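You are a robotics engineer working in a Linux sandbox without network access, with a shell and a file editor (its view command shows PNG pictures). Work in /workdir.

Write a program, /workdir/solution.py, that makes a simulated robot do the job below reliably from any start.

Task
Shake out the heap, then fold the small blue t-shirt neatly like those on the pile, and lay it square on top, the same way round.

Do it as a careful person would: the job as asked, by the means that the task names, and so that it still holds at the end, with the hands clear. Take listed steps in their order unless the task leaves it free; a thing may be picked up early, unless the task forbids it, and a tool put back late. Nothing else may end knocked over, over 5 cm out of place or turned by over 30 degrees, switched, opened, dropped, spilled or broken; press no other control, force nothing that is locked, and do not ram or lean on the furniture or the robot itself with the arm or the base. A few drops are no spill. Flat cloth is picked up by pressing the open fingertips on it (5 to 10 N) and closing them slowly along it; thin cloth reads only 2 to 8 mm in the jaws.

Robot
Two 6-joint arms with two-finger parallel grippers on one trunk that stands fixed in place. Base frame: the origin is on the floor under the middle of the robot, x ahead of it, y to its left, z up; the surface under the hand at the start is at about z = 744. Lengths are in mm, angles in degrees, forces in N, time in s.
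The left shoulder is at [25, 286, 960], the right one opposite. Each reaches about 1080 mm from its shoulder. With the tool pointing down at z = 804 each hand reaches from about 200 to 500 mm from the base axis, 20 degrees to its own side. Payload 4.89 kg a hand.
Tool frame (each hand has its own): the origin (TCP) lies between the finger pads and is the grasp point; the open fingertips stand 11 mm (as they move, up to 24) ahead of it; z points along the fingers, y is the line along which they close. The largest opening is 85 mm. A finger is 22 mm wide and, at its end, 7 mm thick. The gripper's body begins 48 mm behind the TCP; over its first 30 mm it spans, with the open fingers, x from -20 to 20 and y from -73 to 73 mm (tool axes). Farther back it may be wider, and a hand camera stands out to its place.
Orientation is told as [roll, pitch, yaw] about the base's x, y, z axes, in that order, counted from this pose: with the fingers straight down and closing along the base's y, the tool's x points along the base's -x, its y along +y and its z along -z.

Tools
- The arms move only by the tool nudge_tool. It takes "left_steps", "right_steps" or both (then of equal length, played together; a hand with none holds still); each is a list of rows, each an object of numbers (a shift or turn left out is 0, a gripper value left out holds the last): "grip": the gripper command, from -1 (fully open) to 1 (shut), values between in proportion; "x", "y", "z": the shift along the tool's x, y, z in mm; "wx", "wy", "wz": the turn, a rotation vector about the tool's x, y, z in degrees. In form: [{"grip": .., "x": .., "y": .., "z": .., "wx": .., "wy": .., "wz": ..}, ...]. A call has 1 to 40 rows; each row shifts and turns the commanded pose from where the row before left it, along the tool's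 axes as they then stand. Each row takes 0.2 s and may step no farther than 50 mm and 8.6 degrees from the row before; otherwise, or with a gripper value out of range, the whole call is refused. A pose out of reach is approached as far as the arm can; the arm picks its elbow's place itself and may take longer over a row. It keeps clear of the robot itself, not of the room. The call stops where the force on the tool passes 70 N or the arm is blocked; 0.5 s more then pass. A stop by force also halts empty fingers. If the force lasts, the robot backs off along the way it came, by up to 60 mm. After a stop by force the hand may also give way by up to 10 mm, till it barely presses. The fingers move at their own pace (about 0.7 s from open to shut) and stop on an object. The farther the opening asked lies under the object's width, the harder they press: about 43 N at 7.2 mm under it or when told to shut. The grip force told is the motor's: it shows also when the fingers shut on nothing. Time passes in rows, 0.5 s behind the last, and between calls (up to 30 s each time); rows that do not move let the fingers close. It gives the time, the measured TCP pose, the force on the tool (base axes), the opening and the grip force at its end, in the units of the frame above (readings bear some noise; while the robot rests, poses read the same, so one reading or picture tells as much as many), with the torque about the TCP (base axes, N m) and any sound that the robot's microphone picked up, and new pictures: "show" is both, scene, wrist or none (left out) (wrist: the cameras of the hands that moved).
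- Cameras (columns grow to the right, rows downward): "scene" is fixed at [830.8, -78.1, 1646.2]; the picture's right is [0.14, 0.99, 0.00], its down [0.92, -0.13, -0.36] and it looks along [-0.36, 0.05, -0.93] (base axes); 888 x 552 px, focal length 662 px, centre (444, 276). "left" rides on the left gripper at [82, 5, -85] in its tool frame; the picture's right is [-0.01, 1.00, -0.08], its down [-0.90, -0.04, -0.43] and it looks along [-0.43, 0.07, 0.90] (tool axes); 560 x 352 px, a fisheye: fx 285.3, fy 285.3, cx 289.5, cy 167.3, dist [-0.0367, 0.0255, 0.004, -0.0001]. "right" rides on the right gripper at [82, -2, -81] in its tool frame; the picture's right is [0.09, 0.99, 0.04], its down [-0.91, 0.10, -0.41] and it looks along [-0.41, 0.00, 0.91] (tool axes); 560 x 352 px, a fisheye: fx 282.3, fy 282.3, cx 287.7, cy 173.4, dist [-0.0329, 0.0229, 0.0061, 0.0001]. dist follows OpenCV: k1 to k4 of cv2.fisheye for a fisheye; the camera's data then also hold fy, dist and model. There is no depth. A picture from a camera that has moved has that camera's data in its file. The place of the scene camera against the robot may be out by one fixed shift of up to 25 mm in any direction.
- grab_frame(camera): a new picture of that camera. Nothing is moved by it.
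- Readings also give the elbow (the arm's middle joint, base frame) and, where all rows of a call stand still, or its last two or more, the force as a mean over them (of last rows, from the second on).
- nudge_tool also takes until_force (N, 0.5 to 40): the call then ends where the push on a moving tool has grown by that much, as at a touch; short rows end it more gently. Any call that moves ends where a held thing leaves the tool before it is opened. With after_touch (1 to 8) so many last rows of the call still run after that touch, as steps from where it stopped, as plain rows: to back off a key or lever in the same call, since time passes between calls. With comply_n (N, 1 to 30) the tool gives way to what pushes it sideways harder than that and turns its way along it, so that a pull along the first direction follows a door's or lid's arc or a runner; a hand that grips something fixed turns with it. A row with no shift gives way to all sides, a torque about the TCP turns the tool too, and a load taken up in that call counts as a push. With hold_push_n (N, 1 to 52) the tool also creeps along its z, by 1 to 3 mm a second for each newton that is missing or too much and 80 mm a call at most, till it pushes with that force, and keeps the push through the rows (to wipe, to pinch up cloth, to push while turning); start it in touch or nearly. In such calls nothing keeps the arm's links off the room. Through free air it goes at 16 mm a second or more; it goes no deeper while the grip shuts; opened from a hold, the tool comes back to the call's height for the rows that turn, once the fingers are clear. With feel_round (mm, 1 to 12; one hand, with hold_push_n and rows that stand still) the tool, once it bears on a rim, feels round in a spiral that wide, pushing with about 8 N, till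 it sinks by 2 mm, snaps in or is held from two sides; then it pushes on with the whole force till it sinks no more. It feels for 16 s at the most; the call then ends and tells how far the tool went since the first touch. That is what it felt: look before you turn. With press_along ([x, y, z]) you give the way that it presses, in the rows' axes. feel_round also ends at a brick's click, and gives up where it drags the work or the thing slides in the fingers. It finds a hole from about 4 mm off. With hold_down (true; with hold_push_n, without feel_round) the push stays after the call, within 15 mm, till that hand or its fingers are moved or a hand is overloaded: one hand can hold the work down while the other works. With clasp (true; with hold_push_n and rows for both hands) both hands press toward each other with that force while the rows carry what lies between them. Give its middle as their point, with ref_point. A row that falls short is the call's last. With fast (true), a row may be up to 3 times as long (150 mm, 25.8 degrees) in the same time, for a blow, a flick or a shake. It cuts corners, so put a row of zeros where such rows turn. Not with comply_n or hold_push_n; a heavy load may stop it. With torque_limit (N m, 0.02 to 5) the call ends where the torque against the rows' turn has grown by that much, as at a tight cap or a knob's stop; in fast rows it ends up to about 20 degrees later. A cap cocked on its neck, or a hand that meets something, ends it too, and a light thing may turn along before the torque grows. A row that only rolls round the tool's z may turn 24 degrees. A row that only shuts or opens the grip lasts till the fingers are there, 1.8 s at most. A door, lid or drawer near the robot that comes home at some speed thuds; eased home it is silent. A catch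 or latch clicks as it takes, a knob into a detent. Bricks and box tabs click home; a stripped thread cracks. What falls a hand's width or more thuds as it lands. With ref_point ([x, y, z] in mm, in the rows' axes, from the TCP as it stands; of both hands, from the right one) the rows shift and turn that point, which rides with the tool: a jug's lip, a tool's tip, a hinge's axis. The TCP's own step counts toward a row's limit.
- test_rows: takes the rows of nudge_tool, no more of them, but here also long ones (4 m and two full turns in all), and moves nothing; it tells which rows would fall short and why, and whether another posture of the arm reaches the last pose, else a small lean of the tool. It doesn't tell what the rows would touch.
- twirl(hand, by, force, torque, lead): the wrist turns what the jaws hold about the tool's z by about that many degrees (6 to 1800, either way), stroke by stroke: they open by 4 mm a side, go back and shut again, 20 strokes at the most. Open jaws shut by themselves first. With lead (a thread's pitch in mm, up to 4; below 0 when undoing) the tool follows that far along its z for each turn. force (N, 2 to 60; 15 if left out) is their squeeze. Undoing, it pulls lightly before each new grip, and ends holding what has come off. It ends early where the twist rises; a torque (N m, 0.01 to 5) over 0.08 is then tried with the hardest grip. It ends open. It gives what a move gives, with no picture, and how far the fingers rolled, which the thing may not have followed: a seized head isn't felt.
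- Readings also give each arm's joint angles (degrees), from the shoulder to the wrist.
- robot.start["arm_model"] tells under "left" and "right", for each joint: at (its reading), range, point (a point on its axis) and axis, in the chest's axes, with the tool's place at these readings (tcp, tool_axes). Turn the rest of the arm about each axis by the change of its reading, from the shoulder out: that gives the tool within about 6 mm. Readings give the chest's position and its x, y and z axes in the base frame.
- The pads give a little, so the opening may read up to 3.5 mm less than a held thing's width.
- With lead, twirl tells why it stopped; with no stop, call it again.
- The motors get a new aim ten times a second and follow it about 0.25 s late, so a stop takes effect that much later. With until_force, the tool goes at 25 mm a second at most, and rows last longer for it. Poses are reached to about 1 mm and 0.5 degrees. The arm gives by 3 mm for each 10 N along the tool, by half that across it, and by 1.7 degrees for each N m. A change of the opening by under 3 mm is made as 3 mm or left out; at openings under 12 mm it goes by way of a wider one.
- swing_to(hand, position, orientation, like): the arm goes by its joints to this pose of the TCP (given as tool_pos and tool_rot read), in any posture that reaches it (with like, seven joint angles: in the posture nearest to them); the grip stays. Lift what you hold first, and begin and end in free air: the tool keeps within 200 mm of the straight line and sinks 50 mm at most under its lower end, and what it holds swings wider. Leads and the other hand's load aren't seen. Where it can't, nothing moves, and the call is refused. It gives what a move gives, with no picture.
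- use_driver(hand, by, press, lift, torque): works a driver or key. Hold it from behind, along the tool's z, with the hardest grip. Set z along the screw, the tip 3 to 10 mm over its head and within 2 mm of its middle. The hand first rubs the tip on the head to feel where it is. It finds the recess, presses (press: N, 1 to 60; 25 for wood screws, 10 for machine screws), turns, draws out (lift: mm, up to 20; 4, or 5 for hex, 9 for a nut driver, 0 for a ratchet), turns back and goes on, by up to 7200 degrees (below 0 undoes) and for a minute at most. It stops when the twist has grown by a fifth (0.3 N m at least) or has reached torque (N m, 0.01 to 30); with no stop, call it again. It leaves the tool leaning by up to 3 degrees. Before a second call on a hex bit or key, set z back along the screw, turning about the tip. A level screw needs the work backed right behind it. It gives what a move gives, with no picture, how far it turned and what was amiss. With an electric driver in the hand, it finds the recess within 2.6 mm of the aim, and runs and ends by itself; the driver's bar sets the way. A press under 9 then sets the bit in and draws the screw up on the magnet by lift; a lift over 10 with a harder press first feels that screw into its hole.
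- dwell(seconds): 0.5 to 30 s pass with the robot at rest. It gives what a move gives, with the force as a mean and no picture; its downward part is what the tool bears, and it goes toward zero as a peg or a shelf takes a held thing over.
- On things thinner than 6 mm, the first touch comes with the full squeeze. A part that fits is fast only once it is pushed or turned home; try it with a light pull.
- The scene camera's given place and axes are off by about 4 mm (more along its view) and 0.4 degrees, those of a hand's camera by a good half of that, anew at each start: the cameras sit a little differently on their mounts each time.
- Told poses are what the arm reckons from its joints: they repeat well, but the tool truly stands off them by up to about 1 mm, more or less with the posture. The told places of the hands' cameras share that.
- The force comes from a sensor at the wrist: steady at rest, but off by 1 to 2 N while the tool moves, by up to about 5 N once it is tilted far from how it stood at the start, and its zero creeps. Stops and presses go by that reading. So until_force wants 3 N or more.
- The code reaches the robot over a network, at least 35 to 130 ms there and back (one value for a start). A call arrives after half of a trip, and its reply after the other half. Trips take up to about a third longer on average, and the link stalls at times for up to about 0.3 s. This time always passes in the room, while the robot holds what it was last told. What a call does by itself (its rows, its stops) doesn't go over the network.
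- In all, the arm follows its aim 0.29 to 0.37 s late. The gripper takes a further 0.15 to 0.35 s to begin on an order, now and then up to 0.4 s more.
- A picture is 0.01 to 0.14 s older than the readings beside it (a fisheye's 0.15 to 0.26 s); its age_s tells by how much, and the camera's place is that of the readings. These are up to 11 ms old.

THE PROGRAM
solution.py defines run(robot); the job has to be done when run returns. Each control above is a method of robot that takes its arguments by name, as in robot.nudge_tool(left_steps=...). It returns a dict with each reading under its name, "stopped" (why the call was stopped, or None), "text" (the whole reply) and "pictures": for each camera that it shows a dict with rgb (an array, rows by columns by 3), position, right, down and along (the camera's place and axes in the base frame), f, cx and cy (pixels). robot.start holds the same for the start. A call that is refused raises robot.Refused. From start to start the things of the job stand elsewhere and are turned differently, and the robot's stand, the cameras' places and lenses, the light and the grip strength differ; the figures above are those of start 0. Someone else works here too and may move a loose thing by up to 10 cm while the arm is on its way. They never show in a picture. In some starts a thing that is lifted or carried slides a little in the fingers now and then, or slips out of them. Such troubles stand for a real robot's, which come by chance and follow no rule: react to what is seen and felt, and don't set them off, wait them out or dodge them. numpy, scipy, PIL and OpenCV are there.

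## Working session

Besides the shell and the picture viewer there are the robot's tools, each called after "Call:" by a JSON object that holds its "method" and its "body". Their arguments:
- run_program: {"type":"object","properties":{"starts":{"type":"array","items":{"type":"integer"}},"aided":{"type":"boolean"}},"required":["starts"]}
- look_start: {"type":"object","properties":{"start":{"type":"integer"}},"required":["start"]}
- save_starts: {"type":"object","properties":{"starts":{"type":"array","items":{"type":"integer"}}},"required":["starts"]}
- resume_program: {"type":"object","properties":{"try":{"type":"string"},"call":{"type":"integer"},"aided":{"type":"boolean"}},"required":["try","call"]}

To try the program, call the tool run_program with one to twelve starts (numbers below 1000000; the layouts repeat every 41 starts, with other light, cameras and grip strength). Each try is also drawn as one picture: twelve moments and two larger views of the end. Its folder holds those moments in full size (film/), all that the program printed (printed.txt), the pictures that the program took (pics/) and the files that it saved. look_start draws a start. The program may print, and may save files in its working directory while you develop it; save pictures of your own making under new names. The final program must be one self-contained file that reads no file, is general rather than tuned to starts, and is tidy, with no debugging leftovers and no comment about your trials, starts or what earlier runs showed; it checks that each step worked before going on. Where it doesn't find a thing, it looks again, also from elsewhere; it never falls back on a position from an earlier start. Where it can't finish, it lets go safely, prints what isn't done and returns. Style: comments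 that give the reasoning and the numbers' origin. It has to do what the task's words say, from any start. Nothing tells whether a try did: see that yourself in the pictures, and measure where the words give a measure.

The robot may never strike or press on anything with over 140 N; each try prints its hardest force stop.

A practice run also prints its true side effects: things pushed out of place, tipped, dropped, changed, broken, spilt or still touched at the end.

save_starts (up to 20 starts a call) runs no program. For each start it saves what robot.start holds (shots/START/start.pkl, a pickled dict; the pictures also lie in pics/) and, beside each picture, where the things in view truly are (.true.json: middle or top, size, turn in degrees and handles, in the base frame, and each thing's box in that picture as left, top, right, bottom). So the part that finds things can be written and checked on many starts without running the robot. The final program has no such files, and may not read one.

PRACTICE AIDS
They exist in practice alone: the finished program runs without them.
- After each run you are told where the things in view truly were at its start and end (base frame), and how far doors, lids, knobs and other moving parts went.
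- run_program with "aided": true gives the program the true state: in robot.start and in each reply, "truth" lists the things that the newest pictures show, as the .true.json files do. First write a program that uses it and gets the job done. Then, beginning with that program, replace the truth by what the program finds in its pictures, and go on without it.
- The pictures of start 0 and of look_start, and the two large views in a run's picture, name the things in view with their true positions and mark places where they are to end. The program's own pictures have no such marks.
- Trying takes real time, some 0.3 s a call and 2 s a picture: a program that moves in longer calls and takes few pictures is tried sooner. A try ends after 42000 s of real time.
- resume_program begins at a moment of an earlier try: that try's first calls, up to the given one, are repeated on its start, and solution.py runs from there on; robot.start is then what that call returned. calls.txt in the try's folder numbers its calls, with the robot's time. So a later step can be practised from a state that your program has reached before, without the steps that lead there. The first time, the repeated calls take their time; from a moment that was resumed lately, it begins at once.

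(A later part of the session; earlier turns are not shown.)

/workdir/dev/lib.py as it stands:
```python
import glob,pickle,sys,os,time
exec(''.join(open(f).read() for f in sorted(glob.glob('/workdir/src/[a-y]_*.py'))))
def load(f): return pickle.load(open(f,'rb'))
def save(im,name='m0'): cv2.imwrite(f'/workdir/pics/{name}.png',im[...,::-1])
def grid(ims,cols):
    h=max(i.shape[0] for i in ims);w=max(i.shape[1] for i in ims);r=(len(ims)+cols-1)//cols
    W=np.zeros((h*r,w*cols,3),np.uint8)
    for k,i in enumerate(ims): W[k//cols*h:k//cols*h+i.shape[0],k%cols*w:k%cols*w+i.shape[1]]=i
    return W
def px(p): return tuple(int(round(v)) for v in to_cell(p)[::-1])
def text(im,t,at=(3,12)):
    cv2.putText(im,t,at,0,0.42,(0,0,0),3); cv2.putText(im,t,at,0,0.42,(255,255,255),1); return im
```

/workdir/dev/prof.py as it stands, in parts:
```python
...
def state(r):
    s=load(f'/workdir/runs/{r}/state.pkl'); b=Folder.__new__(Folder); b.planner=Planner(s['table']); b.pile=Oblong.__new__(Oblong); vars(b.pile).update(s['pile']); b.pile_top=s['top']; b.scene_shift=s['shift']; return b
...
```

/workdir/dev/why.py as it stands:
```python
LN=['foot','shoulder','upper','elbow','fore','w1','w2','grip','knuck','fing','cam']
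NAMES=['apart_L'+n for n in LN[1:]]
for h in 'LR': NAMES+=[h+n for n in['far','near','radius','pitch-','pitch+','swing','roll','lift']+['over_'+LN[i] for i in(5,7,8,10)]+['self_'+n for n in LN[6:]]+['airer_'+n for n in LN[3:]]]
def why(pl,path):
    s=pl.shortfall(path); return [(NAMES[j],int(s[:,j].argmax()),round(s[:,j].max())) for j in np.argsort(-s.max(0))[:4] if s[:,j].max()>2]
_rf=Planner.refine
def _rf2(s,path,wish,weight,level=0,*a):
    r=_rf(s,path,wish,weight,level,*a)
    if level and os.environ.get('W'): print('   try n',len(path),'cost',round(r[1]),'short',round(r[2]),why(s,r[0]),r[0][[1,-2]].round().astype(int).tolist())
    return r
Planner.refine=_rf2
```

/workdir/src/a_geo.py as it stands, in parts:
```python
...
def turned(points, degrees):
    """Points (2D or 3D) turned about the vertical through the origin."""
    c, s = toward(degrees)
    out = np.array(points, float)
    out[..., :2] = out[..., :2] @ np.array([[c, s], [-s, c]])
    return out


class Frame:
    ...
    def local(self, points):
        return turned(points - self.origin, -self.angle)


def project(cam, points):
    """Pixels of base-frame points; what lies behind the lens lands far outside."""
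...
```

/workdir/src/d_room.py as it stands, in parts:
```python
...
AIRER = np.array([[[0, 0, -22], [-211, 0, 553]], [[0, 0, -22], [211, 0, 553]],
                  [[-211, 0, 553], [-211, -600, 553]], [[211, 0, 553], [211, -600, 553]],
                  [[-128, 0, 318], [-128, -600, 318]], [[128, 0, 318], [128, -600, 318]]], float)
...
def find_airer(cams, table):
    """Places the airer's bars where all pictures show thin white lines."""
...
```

Call:
{"method": "run_program", "body": {"starts": [20,21,22,23,24,25,26,27,28,29,30]}}

```text
start 20: the program ran to its end; ended at 1188 s after 568 calls; force stops 0; side effects: none; picture: runs/016_start20/film.png
truly, at the start (base frame, mm): small blue t-shirt middle [752.0, 10.0, 783.0], its own corners (two of the hem, then the upper outer ends) [[741.0, -33.0, 750.0], [726.0, 19.0, 750.0], [753.0, 126.0, 749.0], [806.0, -34.0, 749.0]], the middle of its top edge [755.0, 40.0, 805.0], 19% lying open; folded small t-shirt middle [469.0, -52.0, 778.0]; guest towel middle [455.0, -493.0, 968.0], its own corners [[456.0, -345.0, 860.0], [432.0, -632.0, 864.0], [454.0, -630.0, 865.0], [476.0, -353.0, 870.0]], 7% lying open; folded small t-shirt middle [468.0, -60.0, 758.0]
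truly, at the end (base frame, mm): small blue t-shirt middle [466.0, -58.0, 803.0], its own corners (two of the hem, then the upper outer ends) [[567.0, 24.0, 807.0], [567.0, -25.0, 800.0], [462.0, -6.0, 797.0], [509.0, -103.0, 808.0]], the middle of its top edge [542.0, -6.0, 817.0], 25% lying open; folded small t-shirt middle [467.0, -54.0, 777.0]; folded small t-shirt middle [466.0, -61.0, 758.0]
A step failed: stopped in row 5 (left hand): the held thing left the tool; the commanded pose is now the measured one.
A step failed: the shirt did not come to lie flat.
A step failed: the second fold is uneven (taper 50).
The shirt lies folded on the pile.

start 21: the program ran to its end; ended at 1410 s after 901 calls; force stops 0; side effects: face flannel on the floor; child tee on the floor; airer was pushed out of place; hand towel was pushed out of place; face flannel was pushed out of place; guest towel was pushed out of place; picture: runs/016_start21/film.png
truly, at the start (base frame, mm): small blue t-shirt middle [787.0, 131.0, 765.0], its own corners (two of the hem, then the upper outer ends) [[836.0, 89.0, 758.0], [860.0, 142.0, 737.0], [730.0, 234.0, 739.0], [865.0, 108.0, 737.0]], the middle of its top edge [773.0, 126.0, 739.0], 20% lying open; guest towel middle [456.0, -314.0, 955.0], its own corners [[459.0, -166.0, 847.0], [431.0, -452.0, 852.0], [453.0, -451.0, 853.0], [480.0, -174.0, 858.0]], 7% lying open; hand towel middle [710.0, -384.0, 935.0], its own corners [[723.0, -244.0, 807.0], [688.0, -521.0, 813.0], [699.0, -515.0, 814.0], [729.0, -249.0, 818.0]], 6% lying open; wash cloth middle [644.0, -233.0, 767.0], its own corners [[651.0, -136.0, 704.0], [616.0, -323.0, 710.0], [654.0, -324.0, 714.0], [660.0, -136.0, 720.0]], 12% lying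 open; folded small t-shirt middle [449.0, 136.0, 766.0]; folded small t-shirt middle [447.0, 128.0, 746.0]
truly, at the end (base frame, mm): small blue t-shirt middle [231.0, 563.0, 13.0], its own corners (two of the hem, then the upper outer ends) [[228.0, 629.0, 2.0], [129.0, 412.0, -2.0], [347.0, 608.0, 3.0], [172.0, 545.0, 42.0]], the middle of its top edge [256.0, 694.0, -2.0], 30% lying open; guest towel middle [422.0, -172.0, 954.0], its own corners [[441.0, -19.0, 824.0], [388.0, -307.0, 824.0], [404.0, -319.0, 880.0], [455.0, -29.0, 879.0]], 7% lying open
A step failed: stopped in row 10 (right hand): the arm was blocked; the commanded pose is now the measured one.
A step failed: the cloth is not in the jaws.
A step failed: stopped in row 3 (right hand): the arm was blocked; the commanded pose is now the measured one.
A step failed: stopped in row 16 (right hand): the arm was blocked; the commanded pose is now the measured one.
A step failed: stopped in row 11 (right hand): the arm was blocked; the commanded pose is now the measured one.
A step failed: a hand fell short of its aim.
A step failed: stopped in row 12 (right hand): the arm was blocked; the commanded pose is now the measured one.
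A step failed: the shirt did not come to lie flat.
A step failed: stopped in row 7 (right hand): the arm was blocked (forearm on something outside); the commanded pose is now the measured one.
A step failed: stopped in row 9 (right hand): the arm was blocked; the commanded pose is now the measured one.
A step failed: stopped in row 14 (right hand): the arm was blocked; the commanded pose is now the measured one.
A step failed: stopped in row 3 (right hand): the arm was blocked (forearm on something outside); the commanded pose is now the measured one.
A step failed: the cloth is not in the jaws.
A step failed: the shirt did not come to lie flat.
A step failed: the cloth is not in the jaws.
A step failed: the cloth is not in the jaws.
A step failed: the cloth is not in the jaws.
A step failed: the cloth is not in the jaws.
A step failed: the shirt did not come to lie flat.
A step failed: the cloth is not in the jaws.
A step failed: the cloth is not in the jaws.
A step failed: the cloth is not in the jaws.
A step failed: the cloth is not in the jaws.
A step failed: the shirt did not come to lie flat.
A step failed: the cloth is not in the jaws.
A step failed: the cloth is not in the jaws.
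A step failed: the cloth is not in the jaws.
A step failed: the cloth is not in the jaws.
A step failed: the shirt did not come to lie flat.
Not done: the shirt does not lie neatly folded on the pile.

start 22: the program ran to its end; ended at 462 s after 242 calls; force stops 0; side effects: none; picture: runs/016_start22/film.png
truly, at the start (base frame, mm): small blue t-shirt middle [770.0, 107.0, 777.0], its own corners (two of the hem, then the upper outer ends) [[777.0, 151.0, 744.0], [797.0, 101.0, 744.0], [779.0, -8.0, 743.0], [712.0, 147.0, 743.0]], the middle of its top edge [769.0, 78.0, 799.0], 18% lying open; folded small t-shirt middle [445.0, 12.0, 772.0]; folded small t-shirt middle [440.0, 5.0, 752.0]; guest towel middle [519.0, -447.0, 961.0], its own corners [[507.0, -299.0, 854.0], [509.0, -587.0, 858.0], [530.0, -583.0, 859.0], [528.0, -305.0, 864.0]], 7% lying open
truly, at the end (base frame, mm): small blue t-shirt middle [437.0, 8.0, 796.0], its own corners (two of the hem, then the upper outer ends) [[539.0, 39.0, 799.0], [540.0, 9.0, 793.0], [462.0, 56.0, 791.0], [476.0, -47.0, 796.0]], the middle of its top edge [536.0, 21.0, 801.0], 25% lying open; folded small t-shirt middle [444.0, 11.0, 771.0]; folded small t-shirt middle [439.0, 4.0, 752.0]
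The shirt lies folded on the pile.

start 23: the program ran to its end; ended at 390 s after 207 calls; force stops 0; side effects: none; picture: runs/016_start23/film.png
truly, at the start (base frame, mm): small blue t-shirt middle [755.0, -29.0, 774.0], its own corners (two of the hem, then the upper outer ends) [[719.0, -93.0, 742.0], [723.0, -52.0, 743.0], [769.0, 42.0, 742.0], [819.0, -108.0, 742.0]], the middle of its top edge [767.0, 41.0, 760.0], 21% lying open; folded small t-shirt middle [383.0, -63.0, 771.0]; folded small t-shirt middle [378.0, -70.0, 751.0]; guest towel middle [452.0, -518.0, 960.0], its own corners [[455.0, -370.0, 852.0], [428.0, -656.0, 857.0], [450.0, -655.0, 858.0], [475.0, -378.0, 863.0]], 7% lying open
truly, at the end (base frame, mm): small blue t-shirt middle [376.0, -61.0, 794.0], its own corners (two of the hem, then the upper outer ends) [[462.0, -29.0, 790.0], [453.0, -62.0, 804.0], [405.0, -15.0, 791.0], [424.0, -88.0, 802.0]], the middle of its top edge [476.0, -67.0, 793.0], 25% lying open; folded small t-shirt middle [379.0, -64.0, 770.0]; folded small t-shirt middle [376.0, -70.0, 750.0]
The shirt lies folded on the pile.

start 24: the program ran to its end; ended at 378 s after 209 calls; force stops 0; side effects: none; picture: runs/016_start24/film.png
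truly, at the start (base frame, mm): small blue t-shirt middle [748.0, 24.0, 779.0], its own corners (two of the hem, then the upper outer ends) [[827.0, 23.0, 748.0], [755.0, 20.0, 748.0], [707.0, 126.0, 748.0], [796.0, -57.0, 748.0]], the middle of its top edge [666.0, 54.0, 752.0], 20% lying open; folded small t-shirt middle [411.0, -18.0, 777.0]; folded small t-shirt middle [407.0, -25.0, 757.0]; guest towel middle [458.0, -486.0, 966.0], its own corners [[457.0, -338.0, 858.0], [437.0, -625.0, 863.0], [458.0, -623.0, 863.0], [478.0, -345.0, 869.0]], 7% lying open
truly, at the end (base frame, mm): small blue t-shirt middle [407.0, -17.0, 801.0], its own corners (two of the hem, then the upper outer ends) [[501.0, 35.0, 799.0], [512.0, 5.0, 811.0], [425.0, 16.0, 802.0], [444.0, -76.0, 806.0]], the middle of its top edge [502.0, -3.0, 818.0], 27% lying open; folded small t-shirt middle [411.0, -18.0, 776.0]; folded small t-shirt middle [407.0, -25.0, 756.0]
A step failed: the cloth is not in the jaws.
The shirt lies folded on the pile.

start 25: the program ran to its end; ended at 811 s after 417 calls; force stops 0; side effects: none; picture: runs/016_start25/film.png
truly, at the start (base frame, mm): small blue t-shirt middle [758.0, 151.0, 775.0], its own corners (two of the hem, then the upper outer ends) [[680.0, 140.0, 745.0], [751.0, 155.0, 745.0], [815.0, 57.0, 745.0], [698.0, 224.0, 745.0]], the middle of its top edge [844.0, 136.0, 748.0], 21% lying open; folded small t-shirt middle [446.0, 37.0, 773.0]; folded small t-shirt middle [447.0, 29.0, 753.0]; guest towel middle [551.0, -418.0, 963.0], its own corners [[526.0, -272.0, 855.0], [552.0, -558.0, 859.0], [573.0, -553.0, 860.0], [547.0, -276.0, 865.0]], 7% lying open
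truly, at the end (base frame, mm): small blue t-shirt middle [440.0, 37.0, 797.0], its own corners (two of the hem, then the upper outer ends) [[518.0, 138.0, 793.0], [537.0, 106.0, 792.0], [464.0, 48.0, 791.0], [497.0, 14.0, 799.0]], the middle of its top edge [495.0, 108.0, 805.0], 25% lying open; folded small t-shirt middle [446.0, 36.0, 773.0]; folded small t-shirt middle [447.0, 28.0, 753.0]
A step failed: stopped in row 6 (right hand): the held thing left the tool; the commanded pose is now the measured one.
A step failed: the folded shirt is not neat (front -18).
The shirt lies folded on the pile.

start 26: the program ran to its end; ended at 642 s after 324 calls; force stops 0; side effects: none; picture: runs/016_start26/film.png
truly, at the start (base frame, mm): small blue t-shirt middle [759.0, -111.0, 764.0], its own corners (two of the hem, then the upper outer ends) [[790.0, -117.0, 737.0], [825.0, -176.0, 737.0], [789.0, -160.0, 802.0], [717.0, -120.0, 736.0]], the middle of its top edge [731.0, -91.0, 777.0], 21% lying open; folded small t-shirt middle [417.0, -167.0, 765.0]; folded small t-shirt middle [409.0, -165.0, 745.0]; guest towel middle [463.0, -621.0, 955.0], its own corners [[450.0, -473.0, 847.0], [453.0, -760.0, 851.0], [474.0, -757.0, 852.0], [471.0, -479.0, 857.0]], 7% lying open
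truly, at the end (base frame, mm): small blue t-shirt middle [412.0, -158.0, 790.0], its own corners (two of the hem, then the upper outer ends) [[486.0, -246.0, 792.0], [459.0, -279.0, 792.0], [400.0, -152.0, 786.0], [383.0, -192.0, 790.0]], the middle of its top edge [464.0, -232.0, 802.0], 25% lying open; folded small t-shirt middle [417.0, -167.0, 765.0]; folded small t-shirt middle [409.0, -165.0, 745.0]
The shirt lies folded on the pile.

start 27: the program ran to its end; ended at 1997 s after 982 calls; force stops 0; side effects: none; picture: runs/016_start27/film.png
truly, at the start (base frame, mm): small blue t-shirt middle [783.0, 12.0, 782.0], its own corners (two of the hem, then the upper outer ends) [[826.0, 7.0, 750.0], [780.0, 45.0, 750.0], [727.0, 127.0, 761.0], [875.0, 34.0, 751.0]], the middle of its top edge [733.0, 22.0, 813.0], 18% lying open; folded small t-shirt middle [442.0, -86.0, 778.0]; folded small t-shirt middle [437.0, -93.0, 758.0]; guest towel middle [583.0, -538.0, 967.0], its own corners [[558.0, -392.0, 859.0], [585.0, -679.0, 864.0], [606.0, -673.0, 865.0], [580.0, -396.0, 870.0]], 7% lying open
truly, at the end (base frame, mm): small blue t-shirt middle [435.0, -83.0, 802.0], its own corners (two of the hem, then the upper outer ends) [[517.0, -51.0, 797.0], [544.0, -85.0, 801.0], [457.0, -114.0, 797.0], [491.0, -118.0, 806.0]], the middle of its top edge [526.0, -72.0, 805.0], 25% lying open; folded small t-shirt middle [442.0, -86.0, 778.0]; folded small t-shirt middle [437.0, -93.0, 758.0]
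A step failed: the shirt did not come to lie flat.
A step failed: the folded shirt is not neat (front -20).
A step failed: stopped in row 7 (left hand): the held thing left the tool; the commanded pose is now the measured one.
A step failed: only the outer layers are in the jaws.
A step failed: the folded shirt is not neat (front -15).
The shirt lies folded on the pile.

start 28: the program ran to its end; ended at 754 s after 393 calls; force stops 0; side effects: none; picture: runs/016_start28/film.png
truly, at the start (base frame, mm): small blue t-shirt middle [753.0, 39.0, 761.0], its own corners (two of the hem, then the upper outer ends) [[696.0, 54.0, 732.0], [756.0, 57.0, 747.0], [824.0, -36.0, 732.0], [736.0, 136.0, 732.0]], the middle of its top edge [842.0, 17.0, 747.0], 20% lying open; guest towel middle [485.0, -469.0, 950.0], its own corners [[483.0, -321.0, 842.0], [465.0, -608.0, 847.0], [486.0, -606.0, 848.0], [504.0, -328.0, 853.0]], 7% lying open; wash cloth middle [670.0, -382.0, 762.0], its own corners [[674.0, -284.0, 699.0], [645.0, -472.0, 704.0], [683.0, -473.0, 709.0], [683.0, -284.0, 715.0]], 12% lying open; hand towel middle [741.0, -530.0, 930.0], its own corners [[749.0, -390.0, 802.0], [723.0, -668.0, 808.0], [734.0, -662.0, 808.0], [755.0, -395.0, 813.0]], 6% lying open; folded small t-shirt middle [465.0, -14.0, 761.0]; folded small t-shirt middle [457.0, -15.0, 741.0]
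truly, at the end (base frame, mm): small blue t-shirt middle [464.0, -9.0, 783.0], its own corners (two of the hem, then the upper outer ends) [[570.0, -45.0, 787.0], [522.0, -76.0, 791.0], [506.0, -26.0, 776.0], [453.0, -72.0, 786.0]], the middle of its top edge [540.0, -69.0, 786.0], 25% lying open; folded small t-shirt middle [465.0, -13.0, 760.0]; folded small t-shirt middle [457.0, -15.0, 741.0]
A step failed: the first fold is uneven (side 38).
The shirt lies folded on the pile.

start 29: the program ran to its end; ended at 932 s after 477 calls; force stops 0; side effects: none; picture: runs/016_start29/film.png
truly, at the start (base frame, mm): small blue t-shirt middle [718.0, 102.0, 774.0], its own corners (two of the hem, then the upper outer ends) [[633.0, 134.0, 745.0], [653.0, 88.0, 745.0], [735.0, -31.0, 745.0], [637.0, 99.0, 789.0]], the middle of its top edge [796.0, 58.0, 756.0], 22% lying open; folded small t-shirt middle [422.0, 1.0, 774.0]; folded small t-shirt middle [417.0, -6.0, 754.0]; guest towel middle [520.0, -441.0, 963.0], its own corners [[502.0, -293.0, 855.0], [514.0, -581.0, 860.0], [536.0, -576.0, 860.0], [523.0, -298.0, 866.0]], 7% lying open
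truly, at the end (base frame, mm): small blue t-shirt middle [413.0, -2.0, 799.0], its own corners (two of the hem, then the upper outer ends) [[516.0, 22.0, 794.0], [498.0, 5.0, 801.0], [431.0, 56.0, 793.0], [448.0, -63.0, 799.0]], the middle of its top edge [518.0, 8.0, 797.0], 24% lying open; folded small t-shirt middle [421.0, 1.0, 773.0]; folded small t-shirt middle [417.0, -6.0, 753.0]; guest towel middle [520.0, -441.0, 963.0], its own corners [[502.0, -293.0, 855.0], [514.0, -581.0, 860.0], [536.0, -576.0, 860.0], [523.0, -298.0, 866.0]], 7% lying open
A step failed: the cloth is not in the jaws.
A step failed: the shirt did not come to lie flat.
The shirt lies folded on the pile.

start 30: the program ran to its end; ended at 405 s after 222 calls; force stops 0; side effects: none; picture: runs/016_start30/film.png
truly, at the start (base frame, mm): small blue t-shirt middle [759.0, 170.0, 765.0], its own corners (two of the hem, then the upper outer ends) [[723.0, 141.0, 735.0], [772.0, 152.0, 771.0], [845.0, 100.0, 734.0], [661.0, 212.0, 734.0]], the middle of its top edge [830.0, 152.0, 739.0], 19% lying open; guest towel middle [448.0, -335.0, 952.0], its own corners [[441.0, -187.0, 845.0], [433.0, -474.0, 849.0], [454.0, -471.0, 850.0], [462.0, -193.0, 855.0]], 7% lying open; hand towel middle [706.0, -387.0, 932.0], its own corners [[709.0, -246.0, 805.0], [693.0, -525.0, 810.0], [704.0, -519.0, 811.0], [716.0, -251.0, 816.0]], 6% lying open; wash cloth middle [630.0, -241.0, 764.0], its own corners [[631.0, -144.0, 701.0], [608.0, -332.0, 707.0], [646.0, -332.0, 711.0], [639.0, -143.0, 717.0]], 12% lying open; face flannel middle [785.0, -476.0, 1226.0], its own corners [[787.0, -351.0, 1158.0], [764.0, -597.0, 1161.0], [791.0, -595.0, 1165.0], [798.0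, -352.0, 1167.0]], 11% lying open; folded small t-shirt middle [388.0, 105.0, 763.0]; folded small t-shirt middle [385.0, 97.0, 743.0]
truly, at the end (base frame, mm): small blue t-shirt middle [378.0, 101.0, 788.0], its own corners (two of the hem, then the upper outer ends) [[420.0, 165.0, 797.0], [465.0, 106.0, 789.0], [398.0, 160.0, 784.0], [434.0, 57.0, 798.0]], the middle of its top edge [476.0, 128.0, 783.0], 24% lying open; folded small t-shirt middle [388.0, 105.0, 763.0]; folded small t-shirt middle [384.0, 97.0, 743.0]; guest towel middle [434.0, -321.0, 952.0], its own corners [[425.0, -176.0, 841.0], [420.0, -464.0, 848.0], [442.0, -461.0, 849.0], [445.0, -173.0, 856.0]], 7% lying open
truly, parts that move: brown gift box right inner wall turns from 90 (shut) to 0 (open) degrees: 0 at the start, 0 to 0 on the way, 0 at the end
The shirt lies folded on the pile.
```

View /workdir/runs/016_start21/film.png

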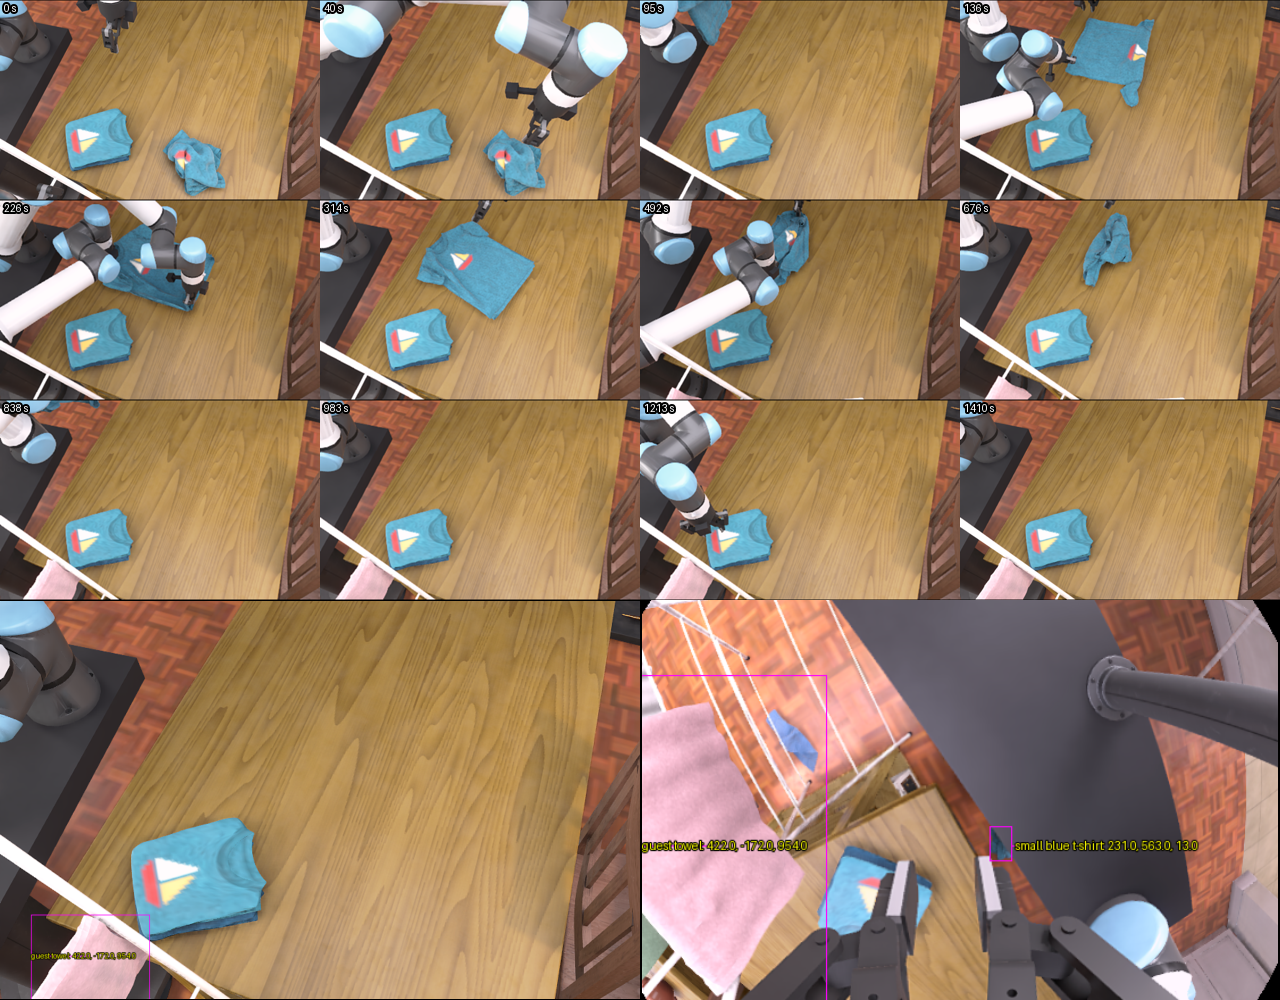

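```bash
cd /workdir/runs/016_start21; ls; ls pics | head -8; ls film; head -3 calls.txt | cut -c1-300; grep -n "blocked" calls.txt | cut -c1-200 | head -4
```

```text
calls.txt
film
film.png
pics
printed.txt
solution.py
000_left.json
000_left.png
000_right.json
000_right.png
000_scene.json
000_scene.png
006_left.json
006_left.png
00_0s.png
01_40s.png
02_95s.png
03_136s.png
04_226s.png
05_314s.png
06_492s.png
07_676s.png
08_838s.png
09_983s.png
10_1213s.png
11_1410s.png
1 1.3 s nudge_tool
2 5.0 s nudge_tool
3 7.3 s nudge_tool
```

```bash
cd /workdir/dev; cat prof.py | head -40; cat ../runs/016_start21/pics/006_left.json; echo; sed -n 1,30p ../runs/016_start21/calls.txt | paste -s | cut -c1-700; ls ../runs/016_start21/pics | grep json | head -20 | paste -s; cat fake.py | head -60; cat t25.py; python3 -c "
import pickle,numpy as np
L=pickle.load(open('layouts.pkl','rb')); print(type(L), L[0], L[15])"
```

```text
"""prof.py RUN k..: outlines of pile (green) and final stack (red) in the pile's frame"""
from close import *
def upright(f,fr,lv,r=150,mm=0.75):
    d=load(f); n=int(2*r/mm); g=np.moveaxis(np.indices((n,n)),0,-1)*mm-r; P=np.dstack([fr.place(g),np.full((n,n),d['table']+lv)]); best=np.zeros((n,n)); im=np.zeros((n,n,3),np.uint8)
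    for cam,poses in d['shots']:
        p=project(cam,P); q=sample(TopView.clear_part(cam,poses),p); im[q>best]=cv2.remap(cam['rgb'],*np.moveaxis(p.astype(np.float32),-1,0),cv2.INTER_CUBIC)[q>best]; best=np.maximum(best,q*4)
    return im
def state(r):
    s=load(f'/workdir/runs/{r}/state.pkl'); b=Folder.__new__(Folder); b.planner=Planner(s['table']); b.pile=Oblong.__new__(Oblong); vars(b.pile).update(s['pile']); b.pile_top=s['top']; b.scene_shift=s['shift']; return b
if __name__=='__main__':
  ims=[]
  for k in sys.argv[2:]:
    r=f'{sys.argv[1]}_start{k}'; L=labels(r); N=list(L); b=state(r)
    for c in [n for n in N if 'carry' in L[n]]:
        n=N[N.index(c)+3:][:2]
        if len(n)<2: continue
        f=f'/workdir/runs/{r}/d{n[1]:03d}_look.pkl'; d=load(f); im=upright(f,b.pile,52)
        C=min(b.things(d['shots'],52),key=lambda c:norm(c.middle-b.pile.origin)); R=b.pile.local(C.rim)
        for rim,col in((b.pile.rim,(0,255,0)),): cv2.polylines(im,[((rim[:,::-1]+150)/0.75).astype(np.int32)],True,col,1)
        pr=lambda R:[(int(R[abs(R[:,0]-x)<4,1].min()),int(R[abs(R[:,0]-x)<4,1].max())) for x in(-80,0,70)]+[int(R[:,0].min()),int(R[:,0].max())]
        print(k,'pile',pr(b.pile.rim),'stack',pr(R)); ims.append(text(im,f'{k}:{n[1]}'))
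  save(grid(ims,min(len(ims),5)))
{"position": [622.2, 330.7, 1195.1], "right": [-0.0542, 0.4706, -0.8807], "down": [0.9727, 0.2243, 0.0599], "along": [0.2257, -0.8533, -0.4699], "f": 299.1, "cx": 272.5, "cy": 166.2, "fy": 299.1, "dist": [-0.015, 0.0299, 0.0063, -0.0005], "model": "fisheye", "age_s": 0.201}
1 1.3 s nudge_tool	2 5.0 s nudge_tool	3 7.3 s nudge_tool	4 8.4 s dwell	5 8.4 s grab_frame	6 11.4 s nudge_tool	7 15.2 s nudge_tool	8 16.2 s dwell	9 17.1 s nudge_tool	10 20.7 s nudge_tool	11 21.8 s dwell	12 21.8 s grab_frame	13 23.5 s nudge_tool	14 24.5 s dwell	15 24.6 s grab_frame	16 27.2 s nudge_tool	17 28.3 s dwell	18 28.3 s grab_frame	19 29.9 s nudge_tool	20 30.9 s dwell	21 30.9 s grab_frame	22 33.0 s nudge_tool	23 34.1 s dwell	24 34.1 s grab_frame	25 35.6 s nudge_tool	26 36.7 s dwell	27 36.7 s grab_frame	28 39.5 s nudge_tool	29 40.5 s dwell	30 40.6 s grab_frame
000_left.json	000_right.json	000_scene.json	006_left.json	015_left.json	018_left.json	022_left.json	025_left.json	029_left.json	032_left.json	036_left.json	039_left.json	056_left.json	060_left.json	083_left.json	086_left.json	096_left.json	099_left.json	118_left.json	121_left.json
"""Kinematic stand-in for the robot, to catch errors before a costly try."""
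import pickle,numpy as np
from scipy.spatial.transform import Rotation as Rot
class Fake:
    class Refused(Exception): pass
    def __init__(s,start,pics):
        s.start=pickle.load(open(f'/workdir/shots/{start}/start.pkl','rb')); s.st=dict(s.start); s.pics=pics
        s.R={h:Rot.from_euler('xyz',s.st[h+'_tool_rot'],degrees=True).as_matrix()@np.diag([-1.,1,-1]) for h in('left','right')}
        s.mount={}
        for h in s.R:
            c=s.start['pictures'][h]; s.mount[h]={k:s.R[h].T@(c[k]-(np.array(s.st[h+'_tool_pos']) if k=='position' else 0)) for k in('position','right','down','along')}
    def nudge_tool(s,left_steps=None,right_steps=None,**o):
        s.st['stopped']=None; k=3 if o.get('fast') else 1
        for h,rows in(('left',left_steps),('right',right_steps)):
            if not rows: continue
            assert len(rows)<=40
            for i,r in enumerate(rows):
                d=np.array([r.get(a,0) for a in 'xyz'],float); w=np.array([r.get('w'+a,0) for a in 'xyz'],float)
                if np.linalg.norm(d)>50*k or np.linalg.norm(w)>8.6*k: raise s.Refused(f'row too long {d} {w}')
                s.st[h+'_tool_pos']=(s.st[h+'_tool_pos']+s.R[h]@d).tolist(); s.R[h]=s.R[h]@Rot.from_rotvec(w,degrees=True).as_matrix()
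                if 'grip' in r: s.st[h+'_grip_width']=max(5,(1-r['grip'])*42.5)
                if 'until_force' in o and i>=len(rows)//2-1: s.st['stopped']='changed by as much'; break
            s.st[h+'_tool_rot']=Rot.from_matrix(s.R[h]@np.diag([-1.,1,-1])).as_euler('xyz',degrees=True).tolist(); n=len(rows)
        s.st['clock']=round(s.st['clock']+0.2*n+0.6,1); return dict(s.st)
    def dwell(s,seconds): s.st['stopped']=None; return dict(s.st)
    def test_rows(s,**k): return {'text':'every row is in reach'}
    def grab_frame(s,camera):
        c=dict(s.start['pictures'][camera])
        if camera!='scene':
            for k,v in s.mount[camera].items(): c[k]=s.R[camera]@v+(np.array(s.st[camera+'_tool_pos']) if k=='position' else 0)
        truth=s.pics(s,c); return {'pictures':{camera:c},'truth':truth}
exec(open("lib.py").read())
exec(open('why.py').read())
import fake
ST={}
for r in sorted(glob.glob('/workdir/runs/01[1-9]_start*')):
    if os.path.exists(r+'/state.pkl'): ST[int(r.split('start')[1])%41]=load(r+'/state.pkl')
class Got(Exception): pass
def pinch(s,path,*a): s.way=path; raise Got
Folder.pinch=pinch; Folder.in_reach=lambda *a:True
PL=collections.namedtuple('a','')
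_p=Folder.plan_stacking; _q=Folder.plan_carry
def ps(*a): r=_p(*a); PL.top=r[1]; return r
def pc(*a,**k):
    r=_q(*a,**k); PL.cost=r[0] if r else -1; print("%4d"%PL.cost,end=" ")
    return r
Folder.plan_stacking=ps; Folder.plan_carry=pc
exec(os.environ.get('X',''))
for k in sorted(ST,key=lambda k:ST[k]['pile']['angle']):
    if sys.argv[1:] and str(k) not in sys.argv[1:]: continue
    s=ST[k]; b=Folder.__new__(Folder); b.planner=Planner(s['table']); b.planner.airer=Frame(**s['airer']); b.pile=Oblong.__new__(Oblong); vars(b.pile).update(s['pile']); b.pile_top=s['top']
    b.find_pile=lambda *a:(b.pile,b.pile_top); b.aim=np.array([[*b.pile.origin+[80,0],b.table+300,4,0,0],PARKED])
    p=Oblong.__new__(Oblong); vars(p).update(s['pile']); p.origin=np.array([665.,275]); p.angle=-18; p.width=172
    t=time.time()
    try: b.stack(p,0)
    except Got: pass
    except OutOfReach: print(k,'NONE'); continue
    P=b.way; line=unit(P[:,0,:3]-P[:,1,:3]); z=tool_axes(P)[...,2]; roll=np.degrees(np.arcsin(dot(z,line[:,None])))*[-1,1]; pitch=np.degrees(np.arctan2(dot(z,turned(line,-90)[:,None]),-z[...,2])); T=PL.top
    tw=np.degrees(np.arcsin(dot(tool_axes(P)[...,1],line[:,None])))
    f=lambda a:'%3d %3d|'%tuple(a.round())
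    print('%2d %3d'%(k,b.pile.angle),'cost %4d'%PL.cost,'roll',f(roll[1]),f(roll[T]-roll[1]),f(roll[T+1]-roll[1]),f(roll[-2]-roll[1]),'pitch',f(pitch[1]),f(pitch[T]),f(pitch[-2]),'tw',f(tw[1]),f(tw[T]),why(b.planner,P)[:2],'%.0fs'%(time.time()-t))Traceback (most recent call last):
  File "<string>", line 3, in <module>
    L=pickle.load(open('layouts.pkl','rb')); print(type(L), L[0], L[15])
                                                                  ~^^^^
KeyError: 15
```

```bash
cd /workdir/dev; cat lib.py; cat why.py; cat > t30.py <<'E'
exec(open("lib.py").read())
import json
def cam(f):
    c={k:(np.array(v) if isinstance(v,list) else v) for k,v in json.load(open(f[:-4]+'.json')).items()}; c['rgb']=cv2.imread(f)[...,::-1].copy(); return c
TAB={20:778,21:766,22:772,23:771,24:777,25:773,26:765,27:778,28:761,29:774,30:763}
TOW={20:(456,-345,432,-632),21:(459,-166,431,-452),22:(507,-299,509,-587),23:(455,-370,428,-656),24:(457,-338,437,-625),25:(526,-272,552,-558),26:(450,-473,453,-760),27:(558,-392,585,-679),28:(483,-321,465,-608),29:(502,-293,514,-581),30:(441,-187,433,-474)}
if __name__=='__main__':
  ims=[]
  for k in TAB:
    d=f'/workdir/runs/016_start{k}/pics/'; C=[cam(f) for f in sorted(glob.glob(d+'*.png'))[:4]]; t=TAB[k]-29
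    a=find_airer(C,t); w=np.reshape(TOW[k],(2,2)); print(k,a.origin,round(a.angle,1),a.local(w).round().tolist())
    if k in(21,30):
        for c in C:
            im=c['rgb'].copy()
            for p,q in AIRER:
                P=turned(np.linspace(p,q,30),a.angle)+[*a.origin,t]
                for u in project(c,P): cv2.circle(im,tuple(map(int,u)),2,(0,255,0),-1)
            ims.append(cv2.resize(im,(480,300)))
  save(grid(ims,4))
  for r in sorted(glob.glob('/workdir/runs/01[3-5]_start*')):
    s=load(r+'/state.pkl'); print(int(r.split('start')[1])%41,s['airer']['origin'].tolist(),round(s['airer']['angle']),end='; ')
E
OMP_NUM_THREADS=1 python3 t30.py
```

```text
import glob,pickle,sys,os,time
exec(''.join(open(f).read() for f in sorted(glob.glob('/workdir/src/[a-y]_*.py'))))
def load(f): return pickle.load(open(f,'rb'))
def save(im,name='m0'): cv2.imwrite(f'/workdir/pics/{name}.png',im[...,::-1])
def grid(ims,cols):
    h=max(i.shape[0] for i in ims);w=max(i.shape[1] for i in ims);r=(len(ims)+cols-1)//cols
    W=np.zeros((h*r,w*cols,3),np.uint8)
    for k,i in enumerate(ims): W[k//cols*h:k//cols*h+i.shape[0],k%cols*w:k%cols*w+i.shape[1]]=i
    return W
def px(p): return tuple(int(round(v)) for v in to_cell(p)[::-1])
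def text(im,t,at=(3,12)):
    cv2.putText(im,t,at,0,0.42,(0,0,0),3); cv2.putText(im,t,at,0,0.42,(255,255,255),1); return im
LN=['foot','shoulder','upper','elbow','fore','w1','w2','grip','knuck','fing','cam']
NAMES=['apart_L'+n for n in LN[1:]]
for h in 'LR': NAMES+=[h+n for n in['far','near','radius','pitch-','pitch+','swing','roll','lift']+['over_'+LN[i] for i in(5,7,8,10)]+['self_'+n for n in LN[6:]]+['airer_'+n for n in LN[3:]]]
def why(pl,path):
    s=pl.shortfall(path); return [(NAMES[j],int(s[:,j].argmax()),round(s[:,j].max())) for j in np.argsort(-s.max(0))[:4] if s[:,j].max()>2]
_rf=Planner.refine
def _rf2(s,path,wish,weight,level=0,*a):
    r=_rf(s,path,wish,weight,level,*a)
    if level and os.environ.get('W'): print('   try n',len(path),'cost',round(r[1]),'short',round(r[2]),why(s,r[0]),r[0][[1,-2]].round().astype(int).tolist())
    return r
Planner.refine=_rf2
20 [ 594. -250.] -5.1 [[-129.0, -107.0], [-127.0, -395.0]]
21 [618. -84.] -7.4 [[-147.0, -102.0], [-138.0, -389.0]]
22 [ 640. -196.] -0.7 [[-132.0, -105.0], [-126.0, -393.0]]
23 [ 604. -260.] 1.6 [[-152.0, -106.0], [-187.0, -391.0]]
24 [ 610. -240.] -4.6 [[-145.0, -110.0], [-142.0, -398.0]]
25 [ 664. -154.] 6.2 [[-150.0, -102.0], [-155.0, -390.0]]
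26 [ 602. -376.] 11.8 [[-169.0, -64.0], [-224.0, -345.0]]
27 [ 684. -274.] 3.7 [[-133.0, -110.0], [-125.0, -398.0]]
28 [ 630. -214.] 10.4 [[-164.0, -79.0], [-233.0, -358.0]]
29 [ 644. -176.] -2.8 [[-136.0, -124.0], [-110.0, -411.0]]
30 [594. -94.] 1.6 [[-156.0, -89.0], [-172.0, -375.0]]
10 [640.0, -190.0] 5; 11 [604.0, -226.0] -6; 12 [630.0, -230.0] -3; 13 [590.0, -250.0] -1; 14 [620.0, -176.0] 3; 15 [610.0, -190.0] 2; 16 [624.0, -144.0] 2; 17 [624.0, -200.0] -4; 18 [614.0, -234.0] 1; 19 [646.0, -170.0] 9; 8 [656.0, -120.0] 13; 9 [664.0, -134.0] 0; 19 [650.0, -170.0] 0; 0 [590.0, -246.0] 7; 1 [616.0, -196.0] 7; 2 [594.0, -276.0] -10; 3 [644.0, -230.0] -6; 4 [624.0, -164.0] 1; 5 [680.0, -170.0] 7; 6 [650.0, -140.0] -3; 7 [710.0, -134.0] 10; 12 [610.0, -220.0] -2; 15 [620.0, -194.0] -1; 17 [622.0, -206.0] -3; 0 [590.0, -254.0] -5; 2 [600.0, -280.0] -4; 4 [620.0, -160.0] 6; 5 [674.0, -166.0] 1; 6 [650.0, -130.0] 5; 8 [654.0, -126.0] 9; 13 [594.0, -224.0] -3; 14 [634.0, -194.0] 3; 15 [612.0, -190.0] -2; 16 [630.0, -150.0] 5; 17 [632.0, -206.0] -2; 15 [604.0, -184.0] 9; 
```

View /workdir/pics/m0.png

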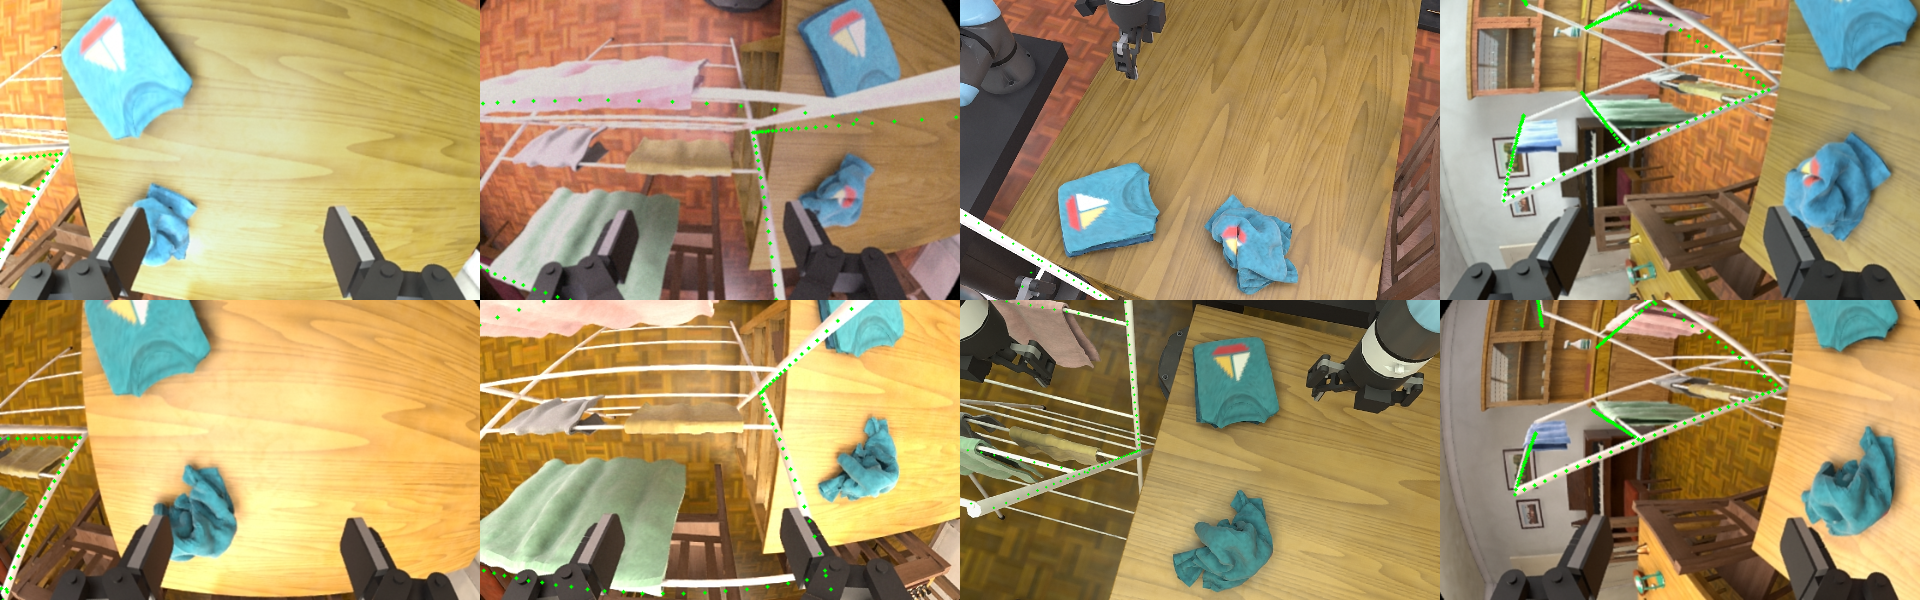

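```bash
cd /workdir/dev; python3 - <<'E'
import json,glob,numpy as np
np.set_printoptions(precision=0,suppress=True)
for k in range(20):
    T={}
    for f in glob.glob(f'../shots/{k}/pics/*.true.json'):
        t=json.load(open(f)); t=t if isinstance(t,list) else t.get('things',t)
        for x in t:
            if 'centre' in x: T.setdefault(x['name'],x)
    if k in(0,3): print(list(T)); print({n:T[n] for n in T if 'airer' in n})
    g=T.get('guest towel')
    if not g: print(k,None); continue
    c=np.array(g['own_corners']); d=c[0,:2]-c[1,:2]; a=np.degrees(np.arctan2(d[1],d[0]))-90; R=np.array([[np.cos(np.radians(a)),np.sin(np.radians(a))],[-np.sin(np.radians(a)),np.cos(np.radians(a))]])
    print(k,c[0],round(a,1),[(n[:6],(R@(np.array(T[n]['centre'])[:2]-c[0,:2])).round().tolist(),T[n]['centre'][2]-c[0,2]) for n in ('hand towel','wash cloth','face flannel') if n in T])
E
```

```text
['small blue t-shirt', 'guest towel', 'folded small t-shirt']
{}
0 [ 451. -349.  856.] -3.8 []
1 [ 472. -306.  855.] -0.2 []
2 [ 441. -369.  844.] -5.6 [('hand t', [271.0, -193.0], np.float64(88.0)), ('wash c', [191.0, -49.0], np.float64(-80.0))]
['small blue t-shirt', 'guest towel', 'hand towel', 'wash cloth', 'folded small t-shirt']
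{}
3 [ 494. -334.  857.] -1.4 [('hand t', [271.0, -192.0], np.float64(87.0)), ('wash c', [191.0, -49.0], np.float64(-80.0))]
4 [ 484. -277.  854.] 2.2 [('hand t', [271.0, -193.0], np.float64(88.0)), ('wash c', [190.0, -49.0], np.float64(-80.0)), ('face f', [352.0, -280.0], np.float64(382.0))]
5 [ 550. -313.  856.] 5.4 []
6 [ 510. -268.  851.] 4.4 []
7 [ 584. -271.  854.] 7.4 []
8 [ 522. -242.  849.] 5.4 []
9 [ 521. -255.  857.] 1.2 []
10 [ 501. -300.  854.] 1.6 []
11 [ 452. -326.  857.] -2.2 [('hand t', [271.0, -193.0], np.float64(88.0)), ('wash c', [190.0, -50.0], np.float64(-80.0))]
12 [ 468. -331.  853.] -2.8 [('hand t', [271.0, -193.0], np.float64(88.0)), ('wash c', [191.0, -50.0], np.float64(-80.0))]
13 [ 443. -346.  856.] -4.8 [('hand t', [271.0, -192.0], np.float64(88.0)), ('wash c', [191.0, -48.0], np.float64(-80.0))]
14 [ 482. -306.  842.] 1.8 [('wash c', [190.0, -49.0], np.float64(-80.0))]
15 [ 469. -296.  843.] 0.4 []
16 [ 486. -279.  846.] 2.6 [('hand t', [271.0, -192.0], np.float64(88.0)), ('wash c', [190.0, -49.0], np.float64(-80.0)), ('face f', [352.0, -279.0], np.float64(381.0))]
17 [ 475. -305.  854.] -1.6 []
18 [ 467. -326.  843.] -2.4 [('hand t', [271.0, -192.0], np.float64(88.0)), ('wash c', [190.0, -48.0], np.float64(-80.0))]
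19 [ 511. -287.  846.] 1.6 []
```

Call:
{"method": "save_starts", "body": {"starts": [20,21,22,23,24,25,26,27,28,29,30]}}

```text
shots/20: start.pkl, pics/000_scene.true.json, pics/000_right.true.json, pics/000_left.true.json
shots/21: start.pkl, pics/000_scene.true.json, pics/000_right.true.json, pics/000_left.true.json
shots/22: start.pkl, pics/000_scene.true.json, pics/000_right.true.json, pics/000_left.true.json
shots/23: start.pkl, pics/000_scene.true.json, pics/000_right.true.json, pics/000_left.true.json
shots/24: start.pkl, pics/000_scene.true.json, pics/000_right.true.json, pics/000_left.true.json
shots/25: start.pkl, pics/000_scene.true.json, pics/000_right.true.json, pics/000_left.true.json
shots/26: start.pkl, pics/000_scene.true.json, pics/000_right.true.json, pics/000_left.true.json
shots/27: start.pkl, pics/000_scene.true.json, pics/000_right.true.json, pics/000_left.true.json
shots/28: start.pkl, pics/000_scene.true.json, pics/000_right.true.json, pics/000_left.true.json
shots/29: start.pkl, pics/000_scene.true.json, pics/000_right.true.json, pics/000_left.true.json
shots/30: start.pkl, pics/000_scene.true.json, pics/000_right.true.json, pics/000_left.true.json
```

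```bash
cd /workdir; ls shots | paste -s; for r in runs/01[2-5]_start*; do ls $r/pics/*.png | head -4 | tail -1; done | sed 's/runs.//; s/.pics.//' | paste -s | cut -c1-900; python3 - <<'E'
import cv2,numpy as np
a=[cv2.imread(f'/workdir/runs/016_start{k}/pics/{n}') for k,n in((21,'006_left.png'),(21,'000_right.png'))]
cv2.imwrite('/workdir/pics/m0.png',np.hstack([cv2.resize(x,None,fx=1.6,fy=1.6,interpolation=cv2.INTER_CUBIC) for x in a]))
E
```

```text
0	1	10	11	12	13	14	15	16	17	18	19	2	20	21	22	23	24	25	26	27	28	29	3	30	4	5	6	7	8	9
012_start41006_left.png	012_start42006_left.png	012_start43006_left.png	012_start44006_left.png	012_start45006_left.png	012_start46006_left.png	012_start47006_left.png	012_start48006_left.png	012_start49006_left.png	012_start50006_left.png	012_start51006_left.png	012_start52006_left.png	013_start10006_left.png	013_start11006_left.png	013_start12006_left.png	013_start13006_left.png	013_start14006_left.png	013_start15006_left.png	013_start16006_left.png	013_start17006_left.png	013_start18006_left.png	013_start19006_left.png	013_start8006_left.png	013_start9006_left.png	014_start101006_left.png	014_start82006_left.png	014_start83006_left.png	014_start84006_left.png	014_start85006_left.png	014_start86006_left.png	014_start87006_left.png	014_start88006_left.png	014_start89006_left.png	014_start94006_left.png	014_start97006_left.png	014_start99006_left.png	015_start123006_left.png	015_start125
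```

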